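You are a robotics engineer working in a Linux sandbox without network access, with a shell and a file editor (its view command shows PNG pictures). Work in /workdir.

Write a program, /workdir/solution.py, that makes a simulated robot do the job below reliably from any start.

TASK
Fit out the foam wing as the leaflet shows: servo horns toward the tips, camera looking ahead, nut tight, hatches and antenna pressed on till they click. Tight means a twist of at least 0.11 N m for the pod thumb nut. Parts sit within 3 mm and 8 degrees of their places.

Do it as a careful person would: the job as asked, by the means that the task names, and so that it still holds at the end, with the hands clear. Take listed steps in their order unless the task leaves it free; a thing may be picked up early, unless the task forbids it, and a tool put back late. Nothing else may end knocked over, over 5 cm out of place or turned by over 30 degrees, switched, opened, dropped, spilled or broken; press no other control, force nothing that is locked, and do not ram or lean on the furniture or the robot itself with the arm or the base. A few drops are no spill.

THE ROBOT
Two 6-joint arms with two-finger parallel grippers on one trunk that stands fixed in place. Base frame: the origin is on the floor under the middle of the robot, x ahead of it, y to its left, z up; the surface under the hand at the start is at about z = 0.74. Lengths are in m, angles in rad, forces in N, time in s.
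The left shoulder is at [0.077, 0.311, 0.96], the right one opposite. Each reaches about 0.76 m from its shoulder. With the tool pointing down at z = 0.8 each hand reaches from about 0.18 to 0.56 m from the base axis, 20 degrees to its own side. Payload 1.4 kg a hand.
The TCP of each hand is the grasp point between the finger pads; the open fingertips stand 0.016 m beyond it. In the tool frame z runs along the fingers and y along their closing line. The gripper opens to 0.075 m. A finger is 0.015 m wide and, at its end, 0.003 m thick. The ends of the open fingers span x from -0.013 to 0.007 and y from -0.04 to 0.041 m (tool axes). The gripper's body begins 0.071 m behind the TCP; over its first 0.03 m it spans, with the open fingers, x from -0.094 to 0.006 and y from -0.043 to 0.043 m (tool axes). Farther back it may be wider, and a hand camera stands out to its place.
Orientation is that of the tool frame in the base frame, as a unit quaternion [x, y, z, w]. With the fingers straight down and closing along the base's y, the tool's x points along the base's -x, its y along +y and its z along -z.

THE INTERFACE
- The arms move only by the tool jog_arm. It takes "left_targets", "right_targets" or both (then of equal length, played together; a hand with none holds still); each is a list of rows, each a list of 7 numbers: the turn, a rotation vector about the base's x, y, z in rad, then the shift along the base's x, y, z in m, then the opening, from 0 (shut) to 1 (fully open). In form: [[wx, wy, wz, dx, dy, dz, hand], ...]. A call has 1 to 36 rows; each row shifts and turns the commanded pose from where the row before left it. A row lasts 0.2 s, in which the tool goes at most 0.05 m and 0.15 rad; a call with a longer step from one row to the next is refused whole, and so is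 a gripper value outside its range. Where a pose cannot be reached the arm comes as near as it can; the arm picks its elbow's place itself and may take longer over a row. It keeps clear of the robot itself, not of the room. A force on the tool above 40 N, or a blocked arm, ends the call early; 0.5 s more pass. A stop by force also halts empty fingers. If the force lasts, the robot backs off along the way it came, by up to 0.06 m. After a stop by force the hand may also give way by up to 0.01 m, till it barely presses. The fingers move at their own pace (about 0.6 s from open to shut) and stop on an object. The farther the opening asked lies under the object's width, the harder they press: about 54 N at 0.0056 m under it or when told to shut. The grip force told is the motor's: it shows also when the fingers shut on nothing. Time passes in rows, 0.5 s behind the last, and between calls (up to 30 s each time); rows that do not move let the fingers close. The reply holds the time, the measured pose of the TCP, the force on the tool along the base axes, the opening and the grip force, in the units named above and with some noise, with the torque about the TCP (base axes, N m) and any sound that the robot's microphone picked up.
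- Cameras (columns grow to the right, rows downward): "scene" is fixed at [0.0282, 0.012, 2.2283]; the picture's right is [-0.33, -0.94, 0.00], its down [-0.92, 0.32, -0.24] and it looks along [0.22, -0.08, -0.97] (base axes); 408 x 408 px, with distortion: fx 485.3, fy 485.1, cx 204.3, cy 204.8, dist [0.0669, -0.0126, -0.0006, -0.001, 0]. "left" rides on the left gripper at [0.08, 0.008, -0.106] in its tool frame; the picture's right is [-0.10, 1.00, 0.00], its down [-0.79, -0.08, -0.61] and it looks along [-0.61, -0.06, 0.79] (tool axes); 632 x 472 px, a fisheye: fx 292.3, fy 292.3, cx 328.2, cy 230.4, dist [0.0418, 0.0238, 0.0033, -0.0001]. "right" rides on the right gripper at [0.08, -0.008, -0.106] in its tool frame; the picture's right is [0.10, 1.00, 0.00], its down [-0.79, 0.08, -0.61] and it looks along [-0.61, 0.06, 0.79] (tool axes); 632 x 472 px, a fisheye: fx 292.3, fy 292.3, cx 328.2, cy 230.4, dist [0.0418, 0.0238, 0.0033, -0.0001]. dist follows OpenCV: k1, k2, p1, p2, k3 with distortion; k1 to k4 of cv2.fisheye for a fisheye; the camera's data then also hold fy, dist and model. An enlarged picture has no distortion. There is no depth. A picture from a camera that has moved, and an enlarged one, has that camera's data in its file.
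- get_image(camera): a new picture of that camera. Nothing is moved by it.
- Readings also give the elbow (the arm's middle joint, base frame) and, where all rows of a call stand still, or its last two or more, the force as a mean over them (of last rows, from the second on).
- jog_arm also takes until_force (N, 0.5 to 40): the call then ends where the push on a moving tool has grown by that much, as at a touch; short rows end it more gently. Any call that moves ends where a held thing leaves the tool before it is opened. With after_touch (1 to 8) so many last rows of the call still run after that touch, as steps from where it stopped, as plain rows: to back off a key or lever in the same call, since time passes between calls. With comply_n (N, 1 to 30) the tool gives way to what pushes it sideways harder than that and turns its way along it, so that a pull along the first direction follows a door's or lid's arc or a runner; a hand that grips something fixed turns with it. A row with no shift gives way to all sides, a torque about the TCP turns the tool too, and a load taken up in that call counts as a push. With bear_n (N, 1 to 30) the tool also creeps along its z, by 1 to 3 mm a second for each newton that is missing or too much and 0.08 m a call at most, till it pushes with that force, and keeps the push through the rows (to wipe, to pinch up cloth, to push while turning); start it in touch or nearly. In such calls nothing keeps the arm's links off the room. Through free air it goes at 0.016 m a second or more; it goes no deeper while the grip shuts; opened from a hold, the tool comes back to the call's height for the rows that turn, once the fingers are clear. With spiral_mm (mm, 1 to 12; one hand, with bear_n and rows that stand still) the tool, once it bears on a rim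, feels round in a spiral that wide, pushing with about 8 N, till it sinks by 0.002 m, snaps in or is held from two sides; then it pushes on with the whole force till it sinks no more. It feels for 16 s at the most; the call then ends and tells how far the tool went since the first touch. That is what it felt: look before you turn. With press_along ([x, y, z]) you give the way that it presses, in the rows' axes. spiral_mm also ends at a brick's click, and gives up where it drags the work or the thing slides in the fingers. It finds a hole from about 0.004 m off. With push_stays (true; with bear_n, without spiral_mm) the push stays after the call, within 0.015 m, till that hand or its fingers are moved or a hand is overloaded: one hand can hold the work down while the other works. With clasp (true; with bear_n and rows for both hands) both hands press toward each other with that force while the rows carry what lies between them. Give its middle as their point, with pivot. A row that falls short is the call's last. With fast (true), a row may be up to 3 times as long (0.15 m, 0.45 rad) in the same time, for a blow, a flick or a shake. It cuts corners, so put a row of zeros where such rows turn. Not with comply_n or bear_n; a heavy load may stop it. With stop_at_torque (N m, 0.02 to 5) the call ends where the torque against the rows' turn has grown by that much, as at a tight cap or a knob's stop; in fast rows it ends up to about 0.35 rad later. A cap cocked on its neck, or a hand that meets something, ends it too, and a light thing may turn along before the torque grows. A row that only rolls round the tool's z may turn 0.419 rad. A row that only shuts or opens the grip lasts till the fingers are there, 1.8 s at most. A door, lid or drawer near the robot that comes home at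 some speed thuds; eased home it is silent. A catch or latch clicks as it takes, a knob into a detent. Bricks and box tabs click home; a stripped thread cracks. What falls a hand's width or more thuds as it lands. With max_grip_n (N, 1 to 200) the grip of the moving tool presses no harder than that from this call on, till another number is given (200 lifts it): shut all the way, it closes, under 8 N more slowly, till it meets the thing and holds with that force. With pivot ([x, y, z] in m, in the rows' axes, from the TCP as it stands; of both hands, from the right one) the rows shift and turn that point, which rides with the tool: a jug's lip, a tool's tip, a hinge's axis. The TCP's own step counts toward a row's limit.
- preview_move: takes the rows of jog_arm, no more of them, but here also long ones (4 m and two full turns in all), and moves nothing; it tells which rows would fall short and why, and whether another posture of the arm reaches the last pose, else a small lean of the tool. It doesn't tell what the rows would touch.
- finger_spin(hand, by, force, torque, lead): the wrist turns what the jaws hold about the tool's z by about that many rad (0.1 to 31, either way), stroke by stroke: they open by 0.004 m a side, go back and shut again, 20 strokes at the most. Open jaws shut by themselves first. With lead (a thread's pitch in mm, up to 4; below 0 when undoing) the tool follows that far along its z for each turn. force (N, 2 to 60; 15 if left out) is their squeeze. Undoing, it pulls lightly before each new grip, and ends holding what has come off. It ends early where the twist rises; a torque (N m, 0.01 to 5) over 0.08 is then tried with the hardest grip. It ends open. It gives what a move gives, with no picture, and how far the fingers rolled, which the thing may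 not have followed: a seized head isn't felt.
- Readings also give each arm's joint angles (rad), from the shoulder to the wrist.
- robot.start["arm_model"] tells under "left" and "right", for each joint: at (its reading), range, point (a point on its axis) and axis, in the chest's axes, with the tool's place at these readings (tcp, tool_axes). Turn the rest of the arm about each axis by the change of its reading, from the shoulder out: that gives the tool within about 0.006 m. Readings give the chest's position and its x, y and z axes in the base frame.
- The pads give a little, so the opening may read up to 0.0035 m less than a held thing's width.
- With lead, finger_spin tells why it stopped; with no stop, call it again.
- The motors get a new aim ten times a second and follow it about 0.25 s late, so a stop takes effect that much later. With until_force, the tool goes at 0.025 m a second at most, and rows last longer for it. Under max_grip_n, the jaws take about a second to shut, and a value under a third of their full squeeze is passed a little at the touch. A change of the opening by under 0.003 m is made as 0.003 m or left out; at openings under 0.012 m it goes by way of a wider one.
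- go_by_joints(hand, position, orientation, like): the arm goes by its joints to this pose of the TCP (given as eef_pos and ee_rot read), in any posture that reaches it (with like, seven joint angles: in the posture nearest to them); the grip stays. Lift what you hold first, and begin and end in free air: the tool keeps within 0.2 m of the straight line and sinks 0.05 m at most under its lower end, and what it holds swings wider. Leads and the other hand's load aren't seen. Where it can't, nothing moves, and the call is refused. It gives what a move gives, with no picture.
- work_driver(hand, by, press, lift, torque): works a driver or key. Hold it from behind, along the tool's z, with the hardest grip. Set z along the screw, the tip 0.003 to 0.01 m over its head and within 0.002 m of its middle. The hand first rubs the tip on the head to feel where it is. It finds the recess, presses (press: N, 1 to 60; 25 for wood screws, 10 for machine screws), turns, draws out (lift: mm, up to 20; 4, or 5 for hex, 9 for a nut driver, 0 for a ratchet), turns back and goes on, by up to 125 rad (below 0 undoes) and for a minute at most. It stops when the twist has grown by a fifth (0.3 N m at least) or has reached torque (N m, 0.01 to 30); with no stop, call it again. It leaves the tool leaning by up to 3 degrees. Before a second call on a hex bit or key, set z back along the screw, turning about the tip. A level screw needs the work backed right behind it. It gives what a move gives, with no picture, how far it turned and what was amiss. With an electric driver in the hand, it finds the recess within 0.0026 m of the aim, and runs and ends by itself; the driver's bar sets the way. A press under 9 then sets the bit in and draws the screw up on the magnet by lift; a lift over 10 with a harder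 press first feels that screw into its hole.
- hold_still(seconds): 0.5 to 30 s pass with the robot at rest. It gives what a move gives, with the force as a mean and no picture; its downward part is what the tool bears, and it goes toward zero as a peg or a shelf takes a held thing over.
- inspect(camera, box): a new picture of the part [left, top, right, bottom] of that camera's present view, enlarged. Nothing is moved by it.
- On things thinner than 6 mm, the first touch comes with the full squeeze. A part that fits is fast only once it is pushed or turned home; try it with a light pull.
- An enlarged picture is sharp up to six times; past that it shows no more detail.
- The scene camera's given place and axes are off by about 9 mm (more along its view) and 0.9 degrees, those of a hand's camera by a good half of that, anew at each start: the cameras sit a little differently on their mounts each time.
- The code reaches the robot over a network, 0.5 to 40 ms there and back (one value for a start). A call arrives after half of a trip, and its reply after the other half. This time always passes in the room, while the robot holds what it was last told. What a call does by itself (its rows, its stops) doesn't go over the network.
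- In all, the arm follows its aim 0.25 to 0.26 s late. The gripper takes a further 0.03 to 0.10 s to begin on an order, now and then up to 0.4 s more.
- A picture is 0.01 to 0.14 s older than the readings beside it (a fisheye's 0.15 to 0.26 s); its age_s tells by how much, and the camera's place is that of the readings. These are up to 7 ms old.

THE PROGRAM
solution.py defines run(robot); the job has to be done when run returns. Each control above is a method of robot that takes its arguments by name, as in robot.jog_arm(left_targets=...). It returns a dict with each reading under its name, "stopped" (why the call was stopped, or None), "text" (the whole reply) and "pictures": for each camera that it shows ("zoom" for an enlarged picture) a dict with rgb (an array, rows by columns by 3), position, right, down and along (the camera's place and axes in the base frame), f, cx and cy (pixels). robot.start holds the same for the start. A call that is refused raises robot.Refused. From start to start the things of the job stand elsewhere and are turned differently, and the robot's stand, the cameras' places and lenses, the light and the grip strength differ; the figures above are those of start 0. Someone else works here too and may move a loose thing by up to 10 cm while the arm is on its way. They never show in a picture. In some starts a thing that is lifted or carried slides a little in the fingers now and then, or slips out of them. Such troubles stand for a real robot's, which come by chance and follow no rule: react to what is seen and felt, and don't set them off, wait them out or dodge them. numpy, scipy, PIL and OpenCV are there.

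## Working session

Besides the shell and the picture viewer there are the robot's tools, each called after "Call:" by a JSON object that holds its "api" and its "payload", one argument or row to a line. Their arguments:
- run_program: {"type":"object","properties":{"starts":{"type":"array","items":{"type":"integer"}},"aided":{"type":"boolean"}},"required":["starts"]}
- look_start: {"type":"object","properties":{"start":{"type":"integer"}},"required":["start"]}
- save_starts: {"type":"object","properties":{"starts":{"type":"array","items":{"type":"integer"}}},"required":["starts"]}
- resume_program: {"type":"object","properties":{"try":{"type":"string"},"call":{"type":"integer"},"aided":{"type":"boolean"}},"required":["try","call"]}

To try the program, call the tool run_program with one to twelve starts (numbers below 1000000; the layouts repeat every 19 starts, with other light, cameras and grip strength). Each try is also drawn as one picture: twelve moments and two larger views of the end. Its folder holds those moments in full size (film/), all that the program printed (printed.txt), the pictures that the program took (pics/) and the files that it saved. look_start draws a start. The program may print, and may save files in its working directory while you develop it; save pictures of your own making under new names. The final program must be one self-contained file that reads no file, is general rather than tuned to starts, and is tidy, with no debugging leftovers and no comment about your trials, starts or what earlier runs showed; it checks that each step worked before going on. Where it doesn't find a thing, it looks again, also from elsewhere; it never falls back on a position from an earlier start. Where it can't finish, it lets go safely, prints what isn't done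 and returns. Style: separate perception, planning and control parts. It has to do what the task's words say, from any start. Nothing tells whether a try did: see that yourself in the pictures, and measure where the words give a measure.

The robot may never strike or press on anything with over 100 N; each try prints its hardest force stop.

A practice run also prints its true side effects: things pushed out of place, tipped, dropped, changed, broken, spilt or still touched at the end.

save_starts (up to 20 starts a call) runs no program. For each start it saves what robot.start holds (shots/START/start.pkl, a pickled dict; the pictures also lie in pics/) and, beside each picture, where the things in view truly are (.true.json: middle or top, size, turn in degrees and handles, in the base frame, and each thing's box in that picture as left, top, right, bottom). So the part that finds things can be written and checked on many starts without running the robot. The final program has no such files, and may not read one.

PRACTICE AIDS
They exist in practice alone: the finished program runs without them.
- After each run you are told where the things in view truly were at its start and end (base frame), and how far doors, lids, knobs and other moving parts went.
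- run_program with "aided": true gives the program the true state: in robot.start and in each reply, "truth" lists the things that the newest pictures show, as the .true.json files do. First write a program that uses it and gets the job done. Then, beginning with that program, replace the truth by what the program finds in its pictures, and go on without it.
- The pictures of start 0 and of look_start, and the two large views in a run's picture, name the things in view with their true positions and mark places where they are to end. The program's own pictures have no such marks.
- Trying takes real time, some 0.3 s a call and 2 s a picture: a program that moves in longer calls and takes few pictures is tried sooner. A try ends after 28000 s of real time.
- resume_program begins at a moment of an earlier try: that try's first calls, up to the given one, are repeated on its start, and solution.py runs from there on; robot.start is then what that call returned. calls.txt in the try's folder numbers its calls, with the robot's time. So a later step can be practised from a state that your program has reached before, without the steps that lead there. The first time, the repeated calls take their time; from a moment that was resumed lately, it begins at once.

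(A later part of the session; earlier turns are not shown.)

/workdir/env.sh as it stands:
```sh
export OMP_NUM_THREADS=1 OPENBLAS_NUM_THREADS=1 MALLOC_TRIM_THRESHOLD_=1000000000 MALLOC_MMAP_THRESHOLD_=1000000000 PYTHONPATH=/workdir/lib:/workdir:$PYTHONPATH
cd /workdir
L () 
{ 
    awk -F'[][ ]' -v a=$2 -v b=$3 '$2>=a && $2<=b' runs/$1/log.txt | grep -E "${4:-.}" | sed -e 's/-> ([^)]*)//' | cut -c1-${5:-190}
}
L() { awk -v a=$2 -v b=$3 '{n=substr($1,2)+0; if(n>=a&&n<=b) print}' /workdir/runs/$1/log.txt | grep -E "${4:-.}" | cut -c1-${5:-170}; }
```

View /workdir/v/a.png

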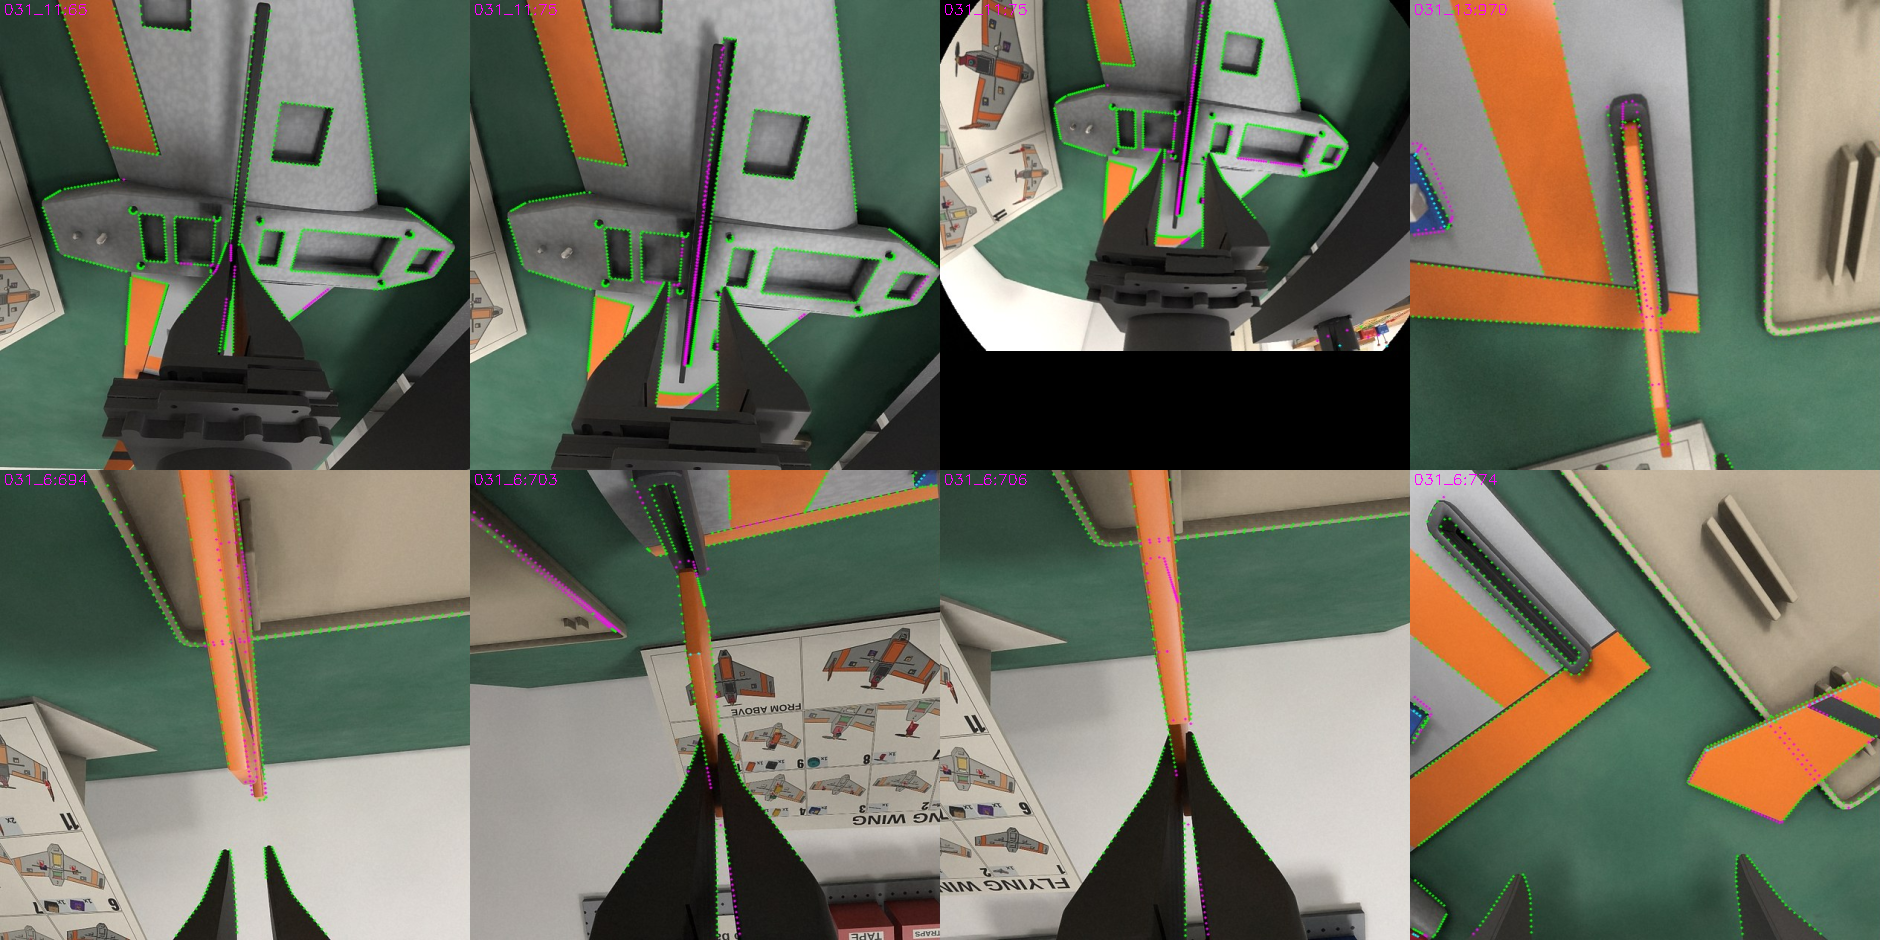

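```bash
cd /workdir; source env.sh; F='plan|rel|NOTE|SEAT|heard|watch|locate'; L 031_start11 817 895 "$F" 200 | sed -e 's/-> ([^)]*)//' -e 's/load \(....\) ([^)]*)/\1/' -e 's/ w3.[0-9]//' | cut -c1-150; grep -n "def make_fin" -A8 src/c_catalogue.py; grep -n -i "socket" src/c_catalogue.py
```

```text
[817 1368s] locate 1.4s fin True 0.69 (-0.7 0.3 1.4 | -0.2 -0.0 0.1) up 1.00 oriented True
[823 1378s] L 3r (66.6 -78.3 -2.0)  F (-0.2 -0.4 0.6) w2.9  rel (1.0 0.9 42.6 | -0.1 -0.2 -0.1)  
[825 1378s] look L wing (0.7 0.5 -0.5 | 0.0 0.3 0.1) 0.80 rel (1.4 0.9 42.1 | -0.4 0.0 0.1) TRUE (86.9 204.1 84.0) yaw 0 tilt 0 z [45, 123]
[826 1380s] L 4r (-1.6 -3.4 -15.2)  F (-1.6 0.4 0.2) w2.9  rel (-2.7 -0.9 28.3 | 0.3 2.9 0.1)  
[828 1380s] look L wing (-0.2 0.5 0.1 | 0.1 -0.1 0.1) 0.76 rel (-2.8 -0.3 28.3 | 0.4 2.7 0.2) TRUE (84.0 202.0 70.0) yaw 0 tilt 3 z [30, 111]
[829 1382s] L 3r (-1.3 -1.2 -6.7)  F (1.7 0.0 0.5) w2.9  rel (-4.2 -2.7 22.3 | 0.0 2.9 0.0)  
[830 1383s] L 3r (0.3 0.7 -4.4)  F (0.0 -0.1 0.8) w2.9  rel (-3.4 -2.6 19.8 | 0.1 2.6 0.1)  
[831 1385s] L 4r (7.1 5.4 -4.4)  F (-1.3 -0.1 2.9) w2.9  rel (0.9 0.5 19.8 | -0.1 3.1 -0.0)  
[832 1386s] L 5r (-3.6 0.6 -3.7)  F (-1.5 -0.5 6.7) w2.9  rel (1.6 0.2 18.2 | -0.6 0.1 0.2)  
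[833 1388s] L 3r (-0.0 -0.7 -19.2)  F (-3.3 1.3 18.7) w2.9  rel (1.9 -0.9 17.2 | -0.5 -0.0 -0.0)  
[834 1388s] L 2r (-1.1 -1.6 -18.2)  F (-5.2 1.7 27.0) w2.9  rel (2.7 -1.0 16.6 | 0.2 -0.4 -0.1)  
[835 1390s] L 3r (0.0 -0.0 32.5)  F (-2.7 1.0 7.5) w2.9  rel (2.8 -0.8 17.9 | 0.3 -0.4 -0.0)  
[836 1391s] L 3r (-0.1 -0.0 31.2)  F (0.6 0.6 0.6) w2.9  rel (-1.4 1.1 31.2 | 0.7 0.9 0.0)  
[837 1392s] L 2r (2.3 -1.4 18.1)  F (2.1 -0.3 -0.3) w2.9  rel (4.4 1.0 50.6 | 0.5 -0.7 0.3)  
[839 1392s] look L wing (-0.4 -0.9 0.0 | -0.0 0.0 -0.2) 0.80 rel (3.5 0.1 50.7 | 0.4 -0.5 0.2) TRUE (87.0 202.1 93.0) yaw 0 tilt 1 z [54, 132]
[840 1394s] L 1r (-2.9 0.5 -10.2)  F (-0.4 -1.1 -0.3) w2.9  rel (1.8 -0.7 43.4 | 0.1 -0.6 -0.1)  
[842 1394s] look L wing (-0.0 -0.5 -0.2 | 0.0 -0.0 -0.0) 0.80 rel (1.7 -1.2 43.2 | 0.1 -0.6 -0.1) TRUE (86.0 201.1 86.0) yaw 0 tilt 0 z [47, 125]
[845 1399s] watch True (-0.3 0.0 -0.7 | 0.0 0.0 -0.0)
[847 1408s] L 4r (0.1 5.6 -16.2)  F (0.3 0.5 0.4) w2.9  rel (3.2 1.7 27.4 | 0.1 -2.4 0.1)  
[849 1408s] look L wing (0.6 1.8 0.2 | -0.0 0.0 0.0) 0.81 rel (3.5 3.4 27.3 | 0.1 -2.3 0.1) TRUE (85.9 206.1 70.0) yaw 0 tilt 2 z [29, 110]
[850 1410s] L 3r (-0.5 -1.4 -5.7)  F (-0.6 0.6 1.1) w2.9  rel (3.3 4.1 20.9 | 0.3 -3.1 0.3)  
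[851 1411s] L 3r (0.7 -1.8 -2.8)  F (-0.3 0.4 -0.6) w2.9  rel (5.7 1.7 20.4 | -0.1 -3.6 -0.0)  
[852 1413s] L 4r (-8.0 -4.4 -4.9)  F (1.5 -0.3 3.6) w2.9  rel (5.4 -0.7 19.3 | 0.3 -4.3 -0.0)  
[853 1414s] L 4r (5.2 -0.2 -4.2)  F (-1.1 -0.1 8.2) w2.9  rel (3.3 -1.2 17.7 | 0.5 -0.4 -0.1)  
[854 1415s] L 3r (0.5 0.6 -18.7)  F (-3.6 1.3 15.1) w2.9  rel (3.7 -1.1 17.7 | 0.0 -0.1 -0.1)  
[855 1416s] L 2r (1.0 1.0 -18.7)  F (-5.5 0.6 26.2) w2.9  rel (4.2 -0.7 17.0 | 0.0 -0.1 -0.1)  
[856 1417s] L 3r (0.0 -0.0 32.5)  F (-1.8 0.4 3.7) w2.9  rel (4.5 -0.6 18.4 | -0.2 -0.1 -0.2)  
[857 1419s] L 3r (-0.3 -0.3 31.1)  F (-2.8 0.3 -0.3) w2.9  rel (-5.6 -1.9 32.1 | -0.2 2.3 -0.3)  
[858 1420s] L 2r (6.6 0.8 17.9)  F (-0.4 0.5 0.0) w2.9  rel (4.9 -2.5 52.1 | -0.4 -0.3 -0.1)  
[860 1420s] look L wing (0.1 0.4 -0.0 | -0.0 -0.0 0.2) 0.80 rel (5.2 -2.0 51.8 | -0.3 -0.4 0.1) TRUE (89.0 201.2 94.0) yaw 0 tilt 0 z [55, 133]
[861 1421s] L 1r (-4.6 1.7 -11.4)  F (-0.3 0.5 0.9) w2.9  rel (2.2 -0.6 43.7 | -0.3 -0.4 0.1)  
[863 1421s] look L wing (-0.3 -0.4 -0.0 | 0.0 0.0 -0.1) 0.80 rel (1.9 -1.0 43.5 | -0.3 -0.4 -0.0) TRUE (86.0 202.1 86.0) yaw 0 tilt 0 z [47, 125]
[866 1428s] watch True (0.3 0.0 -0.8 | 0.0 0.1 -0.0)
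[868 1435s] L 4r (-0.8 -1.5 -17.2)  F (-0.3 -0.6 0.3) w2.9  rel (-4.2 -1.0 27.3 | 0.1 2.8 -0.1)  
[870 1435s] look L wing (0.6 1.3 0.2 | 0.0 -0.0 0.2) 0.79 rel (-3.0 0.3 27.2 | 0.1 2.5 0.1) TRUE (83.0 202.9 69.0) yaw 0 tilt 3 z [28, 110]
[871 1437s] L 3r (-0.3 -2.3 -5.8)  F (0.0 0.1 0.0) w2.9  rel (-4.0 -2.3 21.9 | 0.2 3.2 -0.0)  
[872 1438s] L 3r (0.0 0.3 -3.9)  F (-0.1 0.4 5.1) w2.9  rel (-3.0 -2.2 20.7 | 0.2 3.0 0.1)  
[873 1439s] L 4r (6.2 4.9 -5.2)  F (-1.4 -0.1 3.6) w2.9  rel (-2.0 -0.1 20.7 | 0.0 3.4 -0.0)  
[874 1441s] L 5r (-3.9 0.6 -4.5)  F (-1.5 0.4 8.9) w2.9  rel (-1.8 -1.5 18.9 | -0.6 0.4 -0.3)  
[875 1442s] L 3r (-0.6 -0.7 -19.9)  F (-3.9 -0.3 20.0) w2.9  rel (-1.0 -0.4 17.5 | -0.3 -0.4 0.2)  
[876 1443s] L 2r (-0.5 -1.0 -18.5)  F (-9.2 0.7 30.3) w2.9  rel (-0.6 -0.4 16.0 | -0.1 -0.5 0.2)  
[877 1444s] L 3r (0.0 -0.0 32.5)  F (-2.9 -0.4 7.0) w2.9  rel (-0.2 -1.2 18.3 | -0.1 -0.7 0.2)  
[878 1445s] L 3r (-0.2 0.8 30.1)  F (-2.0 0.3 -0.3) w2.9  rel (-2.6 0.9 27.6 | 0.3 0.6 0.4)  
[879 1446s] L 2r (0.5 -0.8 21.1)  F (1.3 0.5 -0.2) w2.9  rel (0.7 0.6 48.9 | 0.1 -0.7 0.5)  
[881 1446s] look L wing (-0.5 -1.0 -0.1 | -0.0 0.0 -0.1) 0.80 rel (0.1 -0.4 48.7 | 0.0 -0.6 0.4) TRUE (84.0 202.0 91.0) yaw 1 tilt 0 z [52, 130]
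[882 1448s] L 1r (0.7 0.3 -8.3)  F (-0.7 0.0 -0.2) w2.9  rel (3.4 0.1 46.5 | 0.1 -1.1 -0.2)  
[884 1448s] look L wing (-0.1 -0.1 0.1 | 0.0 0.0 -0.1) 0.80 rel (3.4 0.0 46.5 | 0.1 -1.2 -0.3) TRUE (87.0 202.1 89.0) yaw 0 tilt 0 z [50, 128]
[887 1454s] watch True (0.2 0.0 -0.4 | 0.0 0.5 0.0)
[889 1461s] L 4r (-1.2 2.1 -19.9)  F (-0.1 0.4 -0.7) w2.9  rel (-5.4 2.3 25.4 | 0.3 3.2 0.1)  
[891 1461s] look L wing (-0.1 -0.3 -0.2 | 0.0 -0.0 0.0) 0.82 rel (-4.7 2.1 24.9 | 0.3 2.6 0.1) TRUE (81.9 203.9 67.0) yaw 0 tilt 4 z [26, 108]
[892 1463s] L 3r (1.2 0.3 -3.4)  F (0.0 0.1 0.7) w2.9  rel (-3.8 1.8 21.6 | 0.2 3.1 -0.0)  
[893 1464s] L 3r (-0.2 0.2 -3.6)  F (-0.8 -1.0 4.6) w2.9  rel (-2.6 1.8 20.2 | 0.1 2.9 0.1)  
[894 1466s] L 4r (5.4 -4.9 -4.7)  F (-1.3 0.4 6.2) w2.9  rel (-2.4 0.4 20.3 | 0.3 3.4 -0.1)  
[895 1467s] L 5r (-4.0 -0.4 -4.0)  F (-2.3 0.3 7.5) w2.9  rel (-1.9 0.0 18.6 | 0.2 0.3 0.0)  
155:def make_fin():
156-    """The origin lies under the middle of the root."""
157-    outline = [(-29.8, 0), (29.8, 0), (29.8, 21), (44.2, 78), (16.8, 78), (-29.8, 20.8)]
158-    stripe = [(2.1, 2, 60), (8.7, 2, 68.1), (41.7, 2, 68.1), (39.6, 2, 60)]
159-    return Shape([Solid([[(x, y, z) for x, z in outline] for y in (-2, 2)], "orange"),
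160-                  Solid([[(x, y, z) for x, _, z in stripe] for y in (-2.05, 2.05)], "black", outline=False)],
161-                 [Marking(stripe, "black", facing=Y), Marking(mirrored(stripe), "black", facing=-Y)], 2.0)
162-
163-
```

```bash
cd /workdir; wc -l src/*.py; cat src/k_job.py
```

```text
   102 src/a_base.py
   160 src/b_shapes.py
   351 src/c_catalogue.py
   204 src/d_fit.py
   273 src/e_search.py
   141 src/f_calibration.py
   350 src/g_scene.py
   172 src/h_arm.py
   548 src/i_plan.py
   182 src/j_arm.py
   598 src/k_job.py
  3081 total
# ======================================================================================
# Control: the job
# ======================================================================================


SNAP_FORCES = (27, 31, 34)      # N
TIGHT = 0.15                    # N m
PITCH = 0.7                     # of the nut's thread
NEARLY_DOWN, SEATED = 1.0, 2.2  # the nut's height under which it is turned slowly, and under which a stop is its seat
UPRIGHT = 10 * DEG


def sits_well(part):
    return standing_out(part, part.kind.shape.corners).max() < 2.3 and np.linalg.norm(misfit(part.kind, part.seat, part.frame)[:2]) < 2


def focus_on(kind, frame, border=12):
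    return apply(frame, kind.shape.middle), kind.shape.extent + border


class Job:
    def __init__(self, rig):
        self.rig, self.arms, self.scene, self.planner = rig, rig.arms, rig.scene, rig.planner
        self.done = []      # the seats that are finished

    # ---- finding things

    def survey(self):
        """Calibrates both hands and finds the wing, the leaflet, the trays and the parts."""
        self.arms["right"].park()
        for arm in self.arms.values():
            arm.other.park()
            self.calibrate(arm)
            self.survey_tray(arm)

    def calibrate(self, arm):
        scene, calibration, hand = self.scene, self.rig.calibration, arm.hand
        for y, swing in ((60, 10), (20, 10), (160, -10), (160, 35)):
            arm.travel(shift(290, SIDE[hand] * y, 960) @ turn(Z, -SIDE[hand] * swing * DEG) @ DOWNWARD)
            shots = arm.shoot((apply(arm.tool, (-10, 0, 0)), 55))
            calibration.mounts[hand], support = fit_mount([Picture(shot) for shot in shots], scene.nominal_mounts[hand], round(arm.width))
            view = scene.observe(hand, shots, arm.width, [])
            if support > 0.5 and (scene.wing_seen or scene.find_anew(view, "wing")):
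                scene.balance[hand] = foam_balance(view, scene.wing)
                if scene.leaflet is None:
                    scene.leaflet, _ = search_leaflet(view, scene.wing)
                return
        raise Trouble(f"the {hand} camera does not find the wing")

    def survey_tray(self, arm):
        scene, name, used = self.scene, TRAYS[arm.hand].name, []
        centre = apply(scene.wing, (0, SIDE[arm.hand] * 340, 0))
        for _ in range(3):
            view = arm.look_at(centre, 310, [(centre + 75 * way * X, 110) for way in (-1, 1)], used)
            if view is None:
                raise Trouble(f"there is no place to look at the {name} from")
            used.append(unit(centre - view.camera[:3, 3]))
            if name in self.rig.calibration.known or scene.find_anew(view, name, SIDE[arm.hand]):
                centre = self.rig.calibration.place(name)[:3, 3]
                parts = [part for part in scene.parts if part.kind.tray == arm.hand]
                scene.search(view, parts, centre)
                if all(part.score > LIKELY for part in parts):
                    return
        if name not in self.rig.calibration.known:
            raise Trouble(f"the {name} is not to be found")

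    def look_around(self, point, distance, radius, used):
        """A new view of a point, by the hand that has it best in reach."""
        arm = min(self.arms.values(), key=lambda arm: np.linalg.norm(point - self.rig.calibration.kinematics[arm.hand].base))
        arm.other.park()
        view = arm.look_at(point, distance, [(point, radius)], used)
        if view is None:
            raise Trouble("there is no place to look from")
        used.append(unit(point - view.camera[:3, 3]))
        return view

    def find(self, part):
        """Looks for a part: near where it was last, then over its tray, then over the whole table."""
        if part.missed > 1:
            raise Trouble(f"the {part.name} is gone")
        scene, tray = self.scene, self.rig.calibration.place(TRAYS[part.kind.tray].name)[:3, 3]
        places = [(np.r_[part.lost_at[:2], TABLE], 230)] * 2 if part.lost_at is not None else []
        places += [(tray, 290)] * 2 + [(apply(scene.wing, (x, y, 0)), 300) for x in (-40, 130) for y in (130, -130, 380, -380)]
        used = []
        for number, (point, distance) in enumerate(places):
            used = used if number and np.allclose(point, places[number - 1][0]) else []
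            scene.search(self.look_around(point, distance, 0.45 * distance, used), [part], point)
            if part.score > (SURE if number < 2 else LIKELY):
                return
        if not part.lies:
            part.missed += 1
            raise Trouble(f"the {part.name} is not to be found")

    def find_lettering(self, part):
        """Looks at a part from other sides until it is known which way up it lies."""
        used = [-Z]
        for _ in range(4):
            if not part.oriented:
                point, radius = focus_on(part.kind, self.scene.where(part))
                self.scene.locate(self.look_around(point, 170, radius, used), part)
        part.oriented = True

    def find_wing(self):
        used = []
        for _ in range(3):
            view = self.look_around(self.scene.wing[:3, 3], 340, 150, used)
            if self.scene.wing_seen or self.scene.find_anew(view, "wing"):
                return
        raise Trouble("the wing is not to be found")

    # ---- taking a part

    def choose(self, seat):
        """The part for a seat and its next carry."""
        parts = [part for part in self.scene.parts if part.name == seat.kind and part.seat not in self.done]
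        for part in parts:
            if not any(other.lies for other in parts):
                self.find(part)
        plans = []
        for part in sorted((part for part in parts if part.lies), key=lambda part: part.seat is None):
            if all(carry.cost > 2 for carry, _ in plans):
                plans.append((self.planner.plan(part, seat), part))
        carry, part = min(plans, key=lambda pair: pair[0].cost)
        return part, carry

    def nudge(self, part):
        """Draws a part that cannot be taken where it lies to a better place, under the shut fingertips."""
        scene, before = self.scene, self.scene.where(part)
        plan = None if part.seat else self.planner.nudge(part)
        if plan is None:
            scene.lose(part, before[:3, 3])
            raise Trouble(f"there is no way to take the {part.name}")
        arm, (tool, way) = self.arms[plan[0]], plan[1:]
        arm.other.park()
        arm.opening = 0
        arm.travel(shift(0, 0, 35) @ tool)
        if scene.locate(arm.look(focus_on(part.kind, before, 20)), part) and gap(scene.where(part), before)[0] < 12:
            self.touch_down(arm, scene.where(part) @ inv(before) @ tool)
            arm.move(shift(0, 0, -9) @ arm.tool, stride=5)
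            arm.move(shift(*way - 8 * Z) @ arm.tool, stride=8)
            arm.rise(50)
        arm.set_opening(FULL_OPENING)
        scene.lose(part, before[:3, 3] + way)

    def approach(self, part, hold):
        """Looks at a part from close by.  Gives the hold as it is to be, or None if it needs a new plan."""
        arm, scene = self.arms[hold.hand], self.scene
        arm.other.park()
        arm.opening = hold.opening + 6 * (part.name == "fin" and part.seat is not None)
        arm.travel(shift(*35 * way_out(hold.tool)) @ hold.tool @ shift(0, 0, -20))
        view = arm.look(focus_on(part.kind, hold.frame, 20))
        if not (scene.check_seat(view, part) if part.seat else scene.locate(view, part)):
            scene.lose(part, hold.frame[:3, 3])
            scene.search(view, [part], part.lost_at)
            return None
        if part.seat and part.name == "fin" and sits_well(part):
            part.frame = shift(0, 0, misfit(part.kind, part.seat, part.frame)[2]) @ part.seat.frame      # a grip rights it
        scene.review(view, part)
        if not part.oriented:
            self.find_lettering(part)
            return None
        return self.planner.still_fits(part, hold)

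    def reach_around(self, arm, tool, name):
        """Lowers the open fingers around a thing."""
        for height, stride in ((16, 20), (6, 6), (0, 4)):
            arm.move(shift(*height * way_out(tool)) @ tool, stride=stride)
        arm.settle(tool, 1.2, 3)
        if gap(arm.tool, tool)[0] > 4:
            raise Trouble(f"the fingers did not get around the {name}")

    def take(self, part, hold):
        arm = self.arms[hold.hand]
        self.reach_around(arm, hold.tool, part.name)
        arm.set_opening(0)
        if not -4 < arm.width - hold.width < 2:
            part.score = 0.0
            raise Trouble(f"the fingers did not close on the {part.name}")
        planned = inv(hold.symmetry @ hold.grasp)
        part.taken_from = None if part.seat else hold.frame
        part.bearer = hold.hand
        part.frame = part.gripped = slipped(planned, slip_between(planned, inv(arm.tool) @ hold.frame))
        seat, part.seat, part.score, arm.grip_width = part.seat, None, 0.75, hold.width
        part.clicked, part.in_doubt, part.blank = False, False, []
        if seat:
            self.draw_out(arm, part, seat, hold)
        arm.rise(45)

    def draw_out(self, arm, part, seat, hold):
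        """Lifts a part out of its seat, or leaves it there if the wing comes along."""
        tool, calibration = arm.tool, self.rig.calibration
        before = calibration.state.copy(), calibration.covariance.copy()
        arm.rise(seat.rim + 14)
        self.look_at_load(arm, part)
        if not self.scene.wing_seen or self.misfit(arm, part, seat)[2] < seat.rim:
            calibration.state, calibration.covariance = before
            calibration.loosen("wing", 6, 3)
            arm.move(shift(0, 0, 2) @ tool, stride=5)
            self.let_go(arm, part, hold)
            part.bearer, part.frame, part.seat = "wing", seat.frame @ nearest_symmetry(part.kind, seat.frame, part.frame), seat
            raise Trouble(f"the {part.name} sticks in the wing")

    # ---- leaving a part

    def look_at_load(self, arm, part):
        return arm.look(focus_on(part.kind, arm.tool @ part.frame))

    def let_go(self, arm, part, hold):
        self.scene.lay(part, hold.frame @ hold.symmetry)
        arm.set_opening(self.planner.widest(part, hold))
        if arm.width > arm.opening + 1.5:       # the fingertips have caught on something wider
            arm.set_opening(arm.width + 6)
        arm.rise(45, way_out(arm.tool))

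    def set_down(self, part, frame=None):
        """Sets a held part down on the table, in the given pose if it can be."""
        arm = self.arms[part.bearer]
        arm.other.park()
        hold = None if frame is None else self.planner.leaving(part, arm.grip_width, frame, self.planner.obstacles())[1]
        for _ in range(3):
            hold = hold or self.planner.put_aside(part, arm.grip_width)
            if hold is None:
                raise Trouble(f"there is no way to set the {part.name} down")
            arm.travel(shift(0, 0, 30) @ hold.tool)
            self.look_at_load(arm, part)
            if part.in_doubt:
                self.watch_from_side(arm, part)
            if hold := self.planner.leaving(part, arm.grip_width, hold.frame, self.planner.obstacles())[1]:
                arm.move(shift(0, 0, 10) @ hold.tool, stride=10)
                arm.move(shift(0, 0, 2) @ hold.tool, stride=4)
                arm.move(shift(0, 0, max(-1.5, (arm.tool - hold.tool)[2, 3] - 4.5)) @ hold.tool, stride=2)
                self.let_go(arm, part, hold)
                return
        raise Trouble(f"the {part.name} keeps slipping")

    def hold_for(self, part, seat):
        arm = self.arms[part.bearer]
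        _, hold = self.planner.leaving(part, arm.grip_width, self.scene.wing @ seat.frame, self.planner.obstacles(), seat)
        if hold is None:
            raise Trouble(f"the {part.name} cannot be put in as it is held")
        return hold

    def misfit(self, arm, part, seat):
        return misfit(part.kind, seat, inv(self.scene.wing) @ arm.tool @ part.frame)

    def steer(self, arm, part, seat, aim, lean=(0, 0, 0), rows=2):
        """Moves a held part toward a point (x, y, z) off its seat, leaning by a rotation vector."""
        at = self.misfit(arm, part, seat)
        righting = (lean - at[3:]) * (np.abs(lean - at[3:]) * part.kind.shape.extent > 0.25) * (1, 1, part.kind.turns < 8)
        foot = apply(self.scene.wing @ shift(*at[:3]) @ seat.frame, (0, 0, 0))
        goal = leaned(foot, self.scene.wing, np.r_[aim - at[:3], righting]) @ arm.tool
        arm.move(goal, stride=max(gap(goal, arm.tool)[0] / (rows - 0.1), 0.1))
        return self.misfit(arm, part, seat)

    def line_up(self, arm, part, seat, corner):
        """Brings a held part to the mouth of its seat."""
        for number, (aim, lean) in enumerate(way_in(seat, corner)):
            at = self.steer(arm, part, seat, aim, lean, 4 if number in (0, 3) else 3)
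            if number == 0 or number == 1 and seat.fit not in ("pocket", "slot"):
                self.look_at_load(arm, part)
        return at

    def lower_in(self, arm, part, seat, at, corner, short):
        """Lowers a held part from the mouth of its seat as far as the fingers can follow; tells whether it is caught."""
        depth = max(short - 3, 0)
        aside = at[:2] + 0.5 * corner if seat.fit in ("pocket", "slot") else np.zeros(2)
        at = self.steer(arm, part, seat, np.r_[aside, max(seat.rim - 3, depth - 1)], rows=4)
        at = self.steer(arm, part, seat, np.r_[at[:2], depth - 1], rows=3)
        if at[2] > depth + 1 and seat.fit in ("pocket", "slot"):
            at = self.steer(arm, part, seat, np.r_[at[:2] - corner, depth - 1])
        limit = max(seat.caught - 1.5, short - 0.5)
        if seat.fit == "pocket" and limit + 1 > at[2] > depth:
            self.rig.calibration.loosen("wing", 1.8, 0.5)
            self.look_at_load(arm, part)
            at = self.misfit(arm, part, seat)
            return at[2] < limit + 1 and np.abs(at[:2]).max() < 2.5
        return at[2] < limit

    def snap_on(self, arm, part, seat, feeling):
        """Presses a held part home, if need be after feeling for its clips; tells whether it went on."""
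        self.steer(arm, part, seat, np.r_[0, 0, seat.rim - 2], rows=3)
        part.clicked = feeling and arm.feel_in(SNAP_FORCES[0]) or arm.press_down(SNAP_FORCES[0])
        self.rig.calibration.loosen("wing", 2, 0.6)
        if part.clicked:
            return True
        self.look_at_load(arm, part)
        at = self.misfit(arm, part, seat)
        return at[2] < seat.caught - 1.5 and np.linalg.norm(at[:2]) < 2

    def screw_on(self, arm, part, seat):
        """Sets the nut on the stud and gives it a first turn; tells whether it has stayed on."""
        self.steer(arm, part, seat, np.r_[0, 0, seat.caught - 1], rows=3)
        arm.move(*arm.rolls(1)[:36], bear_n=3)
        self.rig.calibration.loosen("wing", 4, 3)
        self.look_at_load(arm, part)
        at = self.misfit(arm, part, seat)
        return np.linalg.norm(at[:2]) < 5 and -2 < at[2] < seat.rim - 0.3

    def hover(self, arm, part, seat):
        """Brings a held part over its seat and measures where it is."""
        hold = self.hold_for(part, seat)
        goal = shift(0, 0, seat.rim + 22 - hold.short) @ hold.tool
        arm.travel(arm.rolls(-1, goal)[:18][-1] if seat.fit == "thread" else goal)
        view = self.look_at_load(arm, part)
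        return self.scene.wing_seen or self.scene.find_anew(view, "wing")

    def insert(self, part, seat):
        """Brings a held part into its seat until it is caught there, and lets it go."""
        arm = self.arms[part.bearer]
        for attempt, corner in enumerate(np.array([(1, 1), (-1, -1), (1, 1), (1, -1), (-1, 1)])):
            seen = self.hover(arm, part, seat)
            if not seen:
                self.find_wing()
                self.hover(arm, part, seat)
            if not seen or part.in_doubt or attempt > (0 if part.kind.thin else 1):
                self.watch_from_side(arm, part)
            hold = self.hold_for(part, seat)
            corner = self.planner.corner_for(hold, seat, corner)
            at = self.line_up(arm, part, seat, corner)
            if seat.fit == "thread":
                caught = self.screw_on(arm, part, seat)
            elif seat.fit == "click" and arm.tool[2, 2] < -math.cos(UPRIGHT):
                caught = self.snap_on(arm, part, seat, attempt > 1)
            else:
                caught = self.lower_in(arm, part, seat, at, corner, hold.short)
            self.rig.calibration.loosen("wing", 1.8, 0.5)
            if caught:
                self.let_go(arm, part, hold)
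                part.bearer, part.frame, part.seat, part.askew = "wing", seat.frame @ hold.symmetry, seat, False
                return
            self.draw_out(arm, part, seat, hold)
        raise Trouble(f"the {part.name} does not go in")

    def watch_from_side(self, arm, part):
        """Has the other hand's camera measure how a part is held."""
        tool, used = arm.tool, []
        point, radius = focus_on(part.kind, tool @ part.frame)
        across = tool[:3, 1] * np.sign(tool[:3, 1] @ (point - self.rig.calibration.kinematics[arm.other.hand].base))
        for _ in range(2):
            view = arm.other.look_at(point, 280, [(point, radius)], used, unit(across - 0.6 * Z))
            if view is None or self.scene.wing_seen and self.scene.watch_load(view, part, arm.tool):
                break
            used.append(unit(point - view.camera[:3, 3]))
        arm.other.park()

    # ---- making sure of a part in its seat

    def examine(self, part, afresh=False):
        """Measures how a part lies in its seat, from where a hand is or else from other places."""
        scene, used = self.scene, []
        point, radius = focus_on(part.kind, scene.where(part))
        arm = min(self.arms.values(), key=lambda arm: np.linalg.norm(arm.tool[:3, 3] - point))
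        if np.linalg.norm(arm.tool[:3, 3] - point) < 130:
            used.append(unit(point - apply(arm.tool, self.rig.calibration.mounts[arm.hand][:3, 3])))
            if not afresh:
                view = arm.look((point, radius))
                if scene.wing_seen and scene.check_seat(view, part):
                    return
        for _ in range(2):
            view = self.look_around(point, 200, radius, used)
            if (scene.wing_seen or scene.find_anew(view, "wing")) and scene.check_seat(view, part):
                return
        scene.lose(part, point)
        raise Trouble(f"the {part.name} is not in its place")

    def press(self, part, force):
        """Presses with shut fingers on a part in its seat, where it stands out the most."""
        knob = part.kind.knobs[standing_out(part, part.kind.knobs).argmax()]
        hand, tool = self.planner.touch(apply(self.scene.where(part), knob))
        if hand is None:
            raise Trouble(f"there is no way to press on the {part.name}")
        arm = self.arms[hand]
        arm.other.park()
        arm.opening = 0
        arm.travel(shift(0, 0, 25) @ tool)
        before = self.scene.wing
        arm.look(focus_on(part.kind, self.scene.where(part)))
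        self.touch_down(arm, self.scene.wing @ inv(before) @ tool)
        part.clicked |= arm.press_down(force)
        self.rig.calibration.loosen("wing", 1.5, 0.4)
        arm.rise(45)
        arm.set_opening(45)

    def touch_down(self, arm, tool):
        for height in (8, 3, -1):
            arm.move(shift(0, 0, height) @ tool, stride=5)

    def secure(self, part, seat):
        """Checks a part that has been let go, and presses it if need be; tells whether it is home."""
        for attempt in range(3):
            self.examine(part)
            if not sits_well(part) and not part.clicked:
                self.examine(part, afresh=True)
            if part.clicked or sits_well(part) and seat.fit != "click":
                return True
            if attempt == 2 or np.linalg.norm(misfit(part.kind, seat, part.frame)[:2]) > 2.5:
                break
            self.press(part, SNAP_FORCES[attempt + 1] if seat.fit == "click" else 5)
        part.askew = not sits_well(part)
        return not part.askew

    # ---- the nut

    def steady_wing(self, arm, stroke):
        """Brings a hand's fingers around a fin's socket, clear of the other hand's stroke."""
        kinematics = self.rig.calibration.kinematics[arm.other.hand]
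        middle = stroke[len(stroke) // 4:len(stroke) - len(stroke) // 4:4]
        tool = self.planner.steadying(arm.hand, sum((arm_obstacles(kinematics, other, NUT_OPENING) for other in middle), []))
        if tool is None:
            raise Trouble("there is no way to hold the wing")
        arm.opening, before = SOCKET_OPENING, self.scene.wing
        arm.travel(shift(0, 0, 35) @ tool)
        arm.look()
        self.reach_around(arm, self.scene.wing @ inv(before) @ tool, "wing")

    def nut_height(self, arm, part):
        self.rig.calibration.loosen("wing", 2, 1)
        view = arm.look(focus_on(part.kind, self.scene.where(part), 16))
        if not (self.scene.wing_seen and self.scene.check_seat(view, part)):
            raise Trouble("the nut does not show on the stud")
        return misfit(part.kind, part.seat, part.frame)[2]

    def tighten(self, part, seat):
        """Runs the nut down the stud until it is tight, while the other hand holds the wing.  The nut's
        height is measured between bouts of strokes, with the foam let go."""
        self.examine(part)
        height = misfit(part.kind, seat, part.frame)[2]
        hand = max(HANDS, key=lambda hand: min(len(self.planner.stroke(hand, height)), 32) - (hand == "left"))
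        arm = self.arms[hand]
        arm.other.park()
        arm.opening = NUT_OPENING
        stroke = self.planner.stroke(hand, height)
        arm.travel(shift(0, 0, 20) @ stroke[len(stroke) // 2])
        self.steady_wing(arm.other, stroke)
        arm.move(*shift(0, 0, 10) @ self.planner.stroke(hand, height, arm.other.as_obstacles())[:len(stroke) // 2][::-1])
        heights, stops = [self.nut_height(arm, part)], 0
        while len(heights) < 10 and not (stops == 2 and heights[-1] < SEATED):
            arm.other.set_opening(0)
            if arm.other.width < 6:
                raise Trouble("the fingers did not close on the wing")
            stalled = len(heights) > 1 and heights[-2] - heights[-1] < 0.2 and heights[-1] > SEATED
            near = heights[-1] < NEARLY_DOWN or stops and heights[-1] < SEATED
            stops = self.run_down(arm, part, heights[-1], near, stalled)
            arm.other.set_opening(SOCKET_OPENING)
            heights.append(self.nut_height(arm, part))
        arm.rise(45)
        arm.other.rise(45)
        return stops == 2 and heights[-1] < SEATED

    def run_down(self, arm, part, height, near, stalled):
        """A bout of strokes on the nut, slow ones if it is nearly down; tells how many in a row were
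        stopped by its twist."""
        stops = 0
        for number in range(7):
            stroke = self.planner.stroke(arm.hand, height, arm.other.as_obstacles())
            arm.move(stroke[0], stride=4)
            arm.set_opening(0)
            if abs(arm.width - part.kind.shape.high[0] * 2) > 3.5:
                raise Trouble("the fingers did not close on the nut")
            stroke = arm.rolls(1)[:8 if stops else len(stroke)]
            if near:
                stopped = arm.move(*stroke, swing=0.05, stop_at_torque=TIGHT)
            else:
                stopped = arm.move(*stroke, stop_at_torque=2 * TIGHT, **{"bear_n": 3} if stalled else {"swing": 0.25, "fast": True})
            stops = stops + 1 if "torque" in (stopped or "") else 0
            height -= PITCH * len(stroke) * ROLL_STEP / (2 * np.pi)
            arm.set_opening(NUT_OPENING)
            arm.move(*shift(0, 0, 8) @ arm.rolls(-1), swing=0.35, stride=8, fast=True)
            if stops == 2 or stalled and number or not near and (stops or height < NEARLY_DOWN):
                break
        return stops

    # ---- bringing things within reach

    def slide(self, name, goal):
        """Slides the wing or a tray to a pose, if a hand can."""
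        if goal is None or not (hold := self.planner.sliding(name, goal)):
            return
        arm, calibration = self.arms[hold.hand], self.rig.calibration
        arm.other.park()
        arm.opening = FULL_OPENING if name == "wing" else hold.opening + 4
        arm.travel(shift(0, 0, 45) @ hold.tool)
        self.look_over(arm, name)
        self.reach_around(arm, calibration.place(name) @ hold.grasp, name)
        opening = arm.opening
        arm.set_opening(0)
        held = inv(arm.tool) @ calibration.place(name)
        arm.move(goal @ inv(held), stride=10, swing=0.04)
        calibration.put(name, arm.tool @ held)
        arm.set_opening(opening)
        arm.rise(45)
        self.look_over(arm, name)

    def look_over(self, arm, name):
        view = arm.look()
        if name == "wing" and not (self.scene.wing_seen or self.scene.find_anew(view, "wing")):
            self.find_wing()
            raise Trouble("the wing is not where it was thought to be")

    def arrange(self):
        for tray in TRAYS.values():
            self.slide(tray.name, self.planner.tray_goal(tray.name))

    # ---- the order of work

    @contextlib.contextmanager
    def trying(self, hold):
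        """Has the planner shun a hold if it leads to trouble."""
        try:
            yield
        except Slip:
            raise
        except Trouble:
            self.planner.shunned.append(hold)
            raise

    def carry(self, seat):
        """Takes the part for a seat one carry further."""
        part, carry = self.choose(seat)
        if not carry.take:
            return self.nudge(part)
        with self.trying(carry.take):
            if not (hold := self.approach(part, carry.take)):
                return None
            self.take(part, hold)
        with self.trying(carry.leave):
            return self.insert(part, carry.seat) if carry.seat else self.set_down(part, carry.leave.frame)

    def advance(self, seat):
        """Takes the work on a seat one step further; tells whether the seat is finished."""
        part = self.scene.occupant(seat)
        if part is None or part.askew:
            self.slide("wing", self.planner.wing_goal())
            self.carry(seat)
            part = self.scene.occupant(seat)
        if part is None or part.askew:
            return False
        return bool(self.tighten(part, seat) if seat.fit == "thread" else self.secure(part, seat))

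    def recover(self):
        """Frees both hands and lifts them clear."""
        for arm in self.arms.values():
            if not self.scene.load(arm.hand) and arm.opening < arm.width - 1.5:
                arm.set_opening(arm.width + 8)
        for arm in self.arms.values():
            if self.planner.hemmed_in(arm.hand, arm.tool, arm.width):
                arm.rise(50)
        for hand in HANDS:
            if part := self.scene.load(hand):
                self.set_down(part)

    def abandon_loads(self):
        """Lowers whatever is still held until it touches, and lets it go."""
        for arm in self.arms.values():
            if part := self.scene.load(arm.hand):
                self.scene.lose(part, arm.tool[:3, 3])
                arm.move(shift(0, 0, TABLE - arm.tool[2, 3]) @ arm.tool, stride=8, until_force=6)
                arm.set_opening(arm.width + 10)
                arm.rise(60)

    def withdraw(self):
        for arm in self.arms.values():
            arm.park()

    def persist(self, step, tries):
        """Takes a step again and again until it is through; it gives False while there is more to do."""
        for _ in range(tries):
            try:
                self.recover()
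                if step() is not False:
                    return True
            except (Trouble, ArithmeticError, ValueError, LookupError, TypeError) as trouble:
                self.note(trouble)
        return False

    def fit(self, seat):
        if self.persist(lambda: self.advance(seat), 10):
            self.done.append(seat)
        self.planner.shunned.clear()
        return seat in self.done

    def note(self, text):
        print(text)


def run(robot):
    job = Job(Rig(robot))
    if job.persist(job.survey, 3):
        job.persist(job.arrange, 1)
        for seat in SEATS:
            if not job.fit(seat):
                break
    if not job.persist(job.withdraw, 3):
        with contextlib.suppress(Trouble):
            job.abandon_loads()
            job.withdraw()
    undone = [seat.name for seat in SEATS if seat not in job.done]
    print("Not fitted: " + ", ".join(undone) if undone else "The wing is fitted out.")
```

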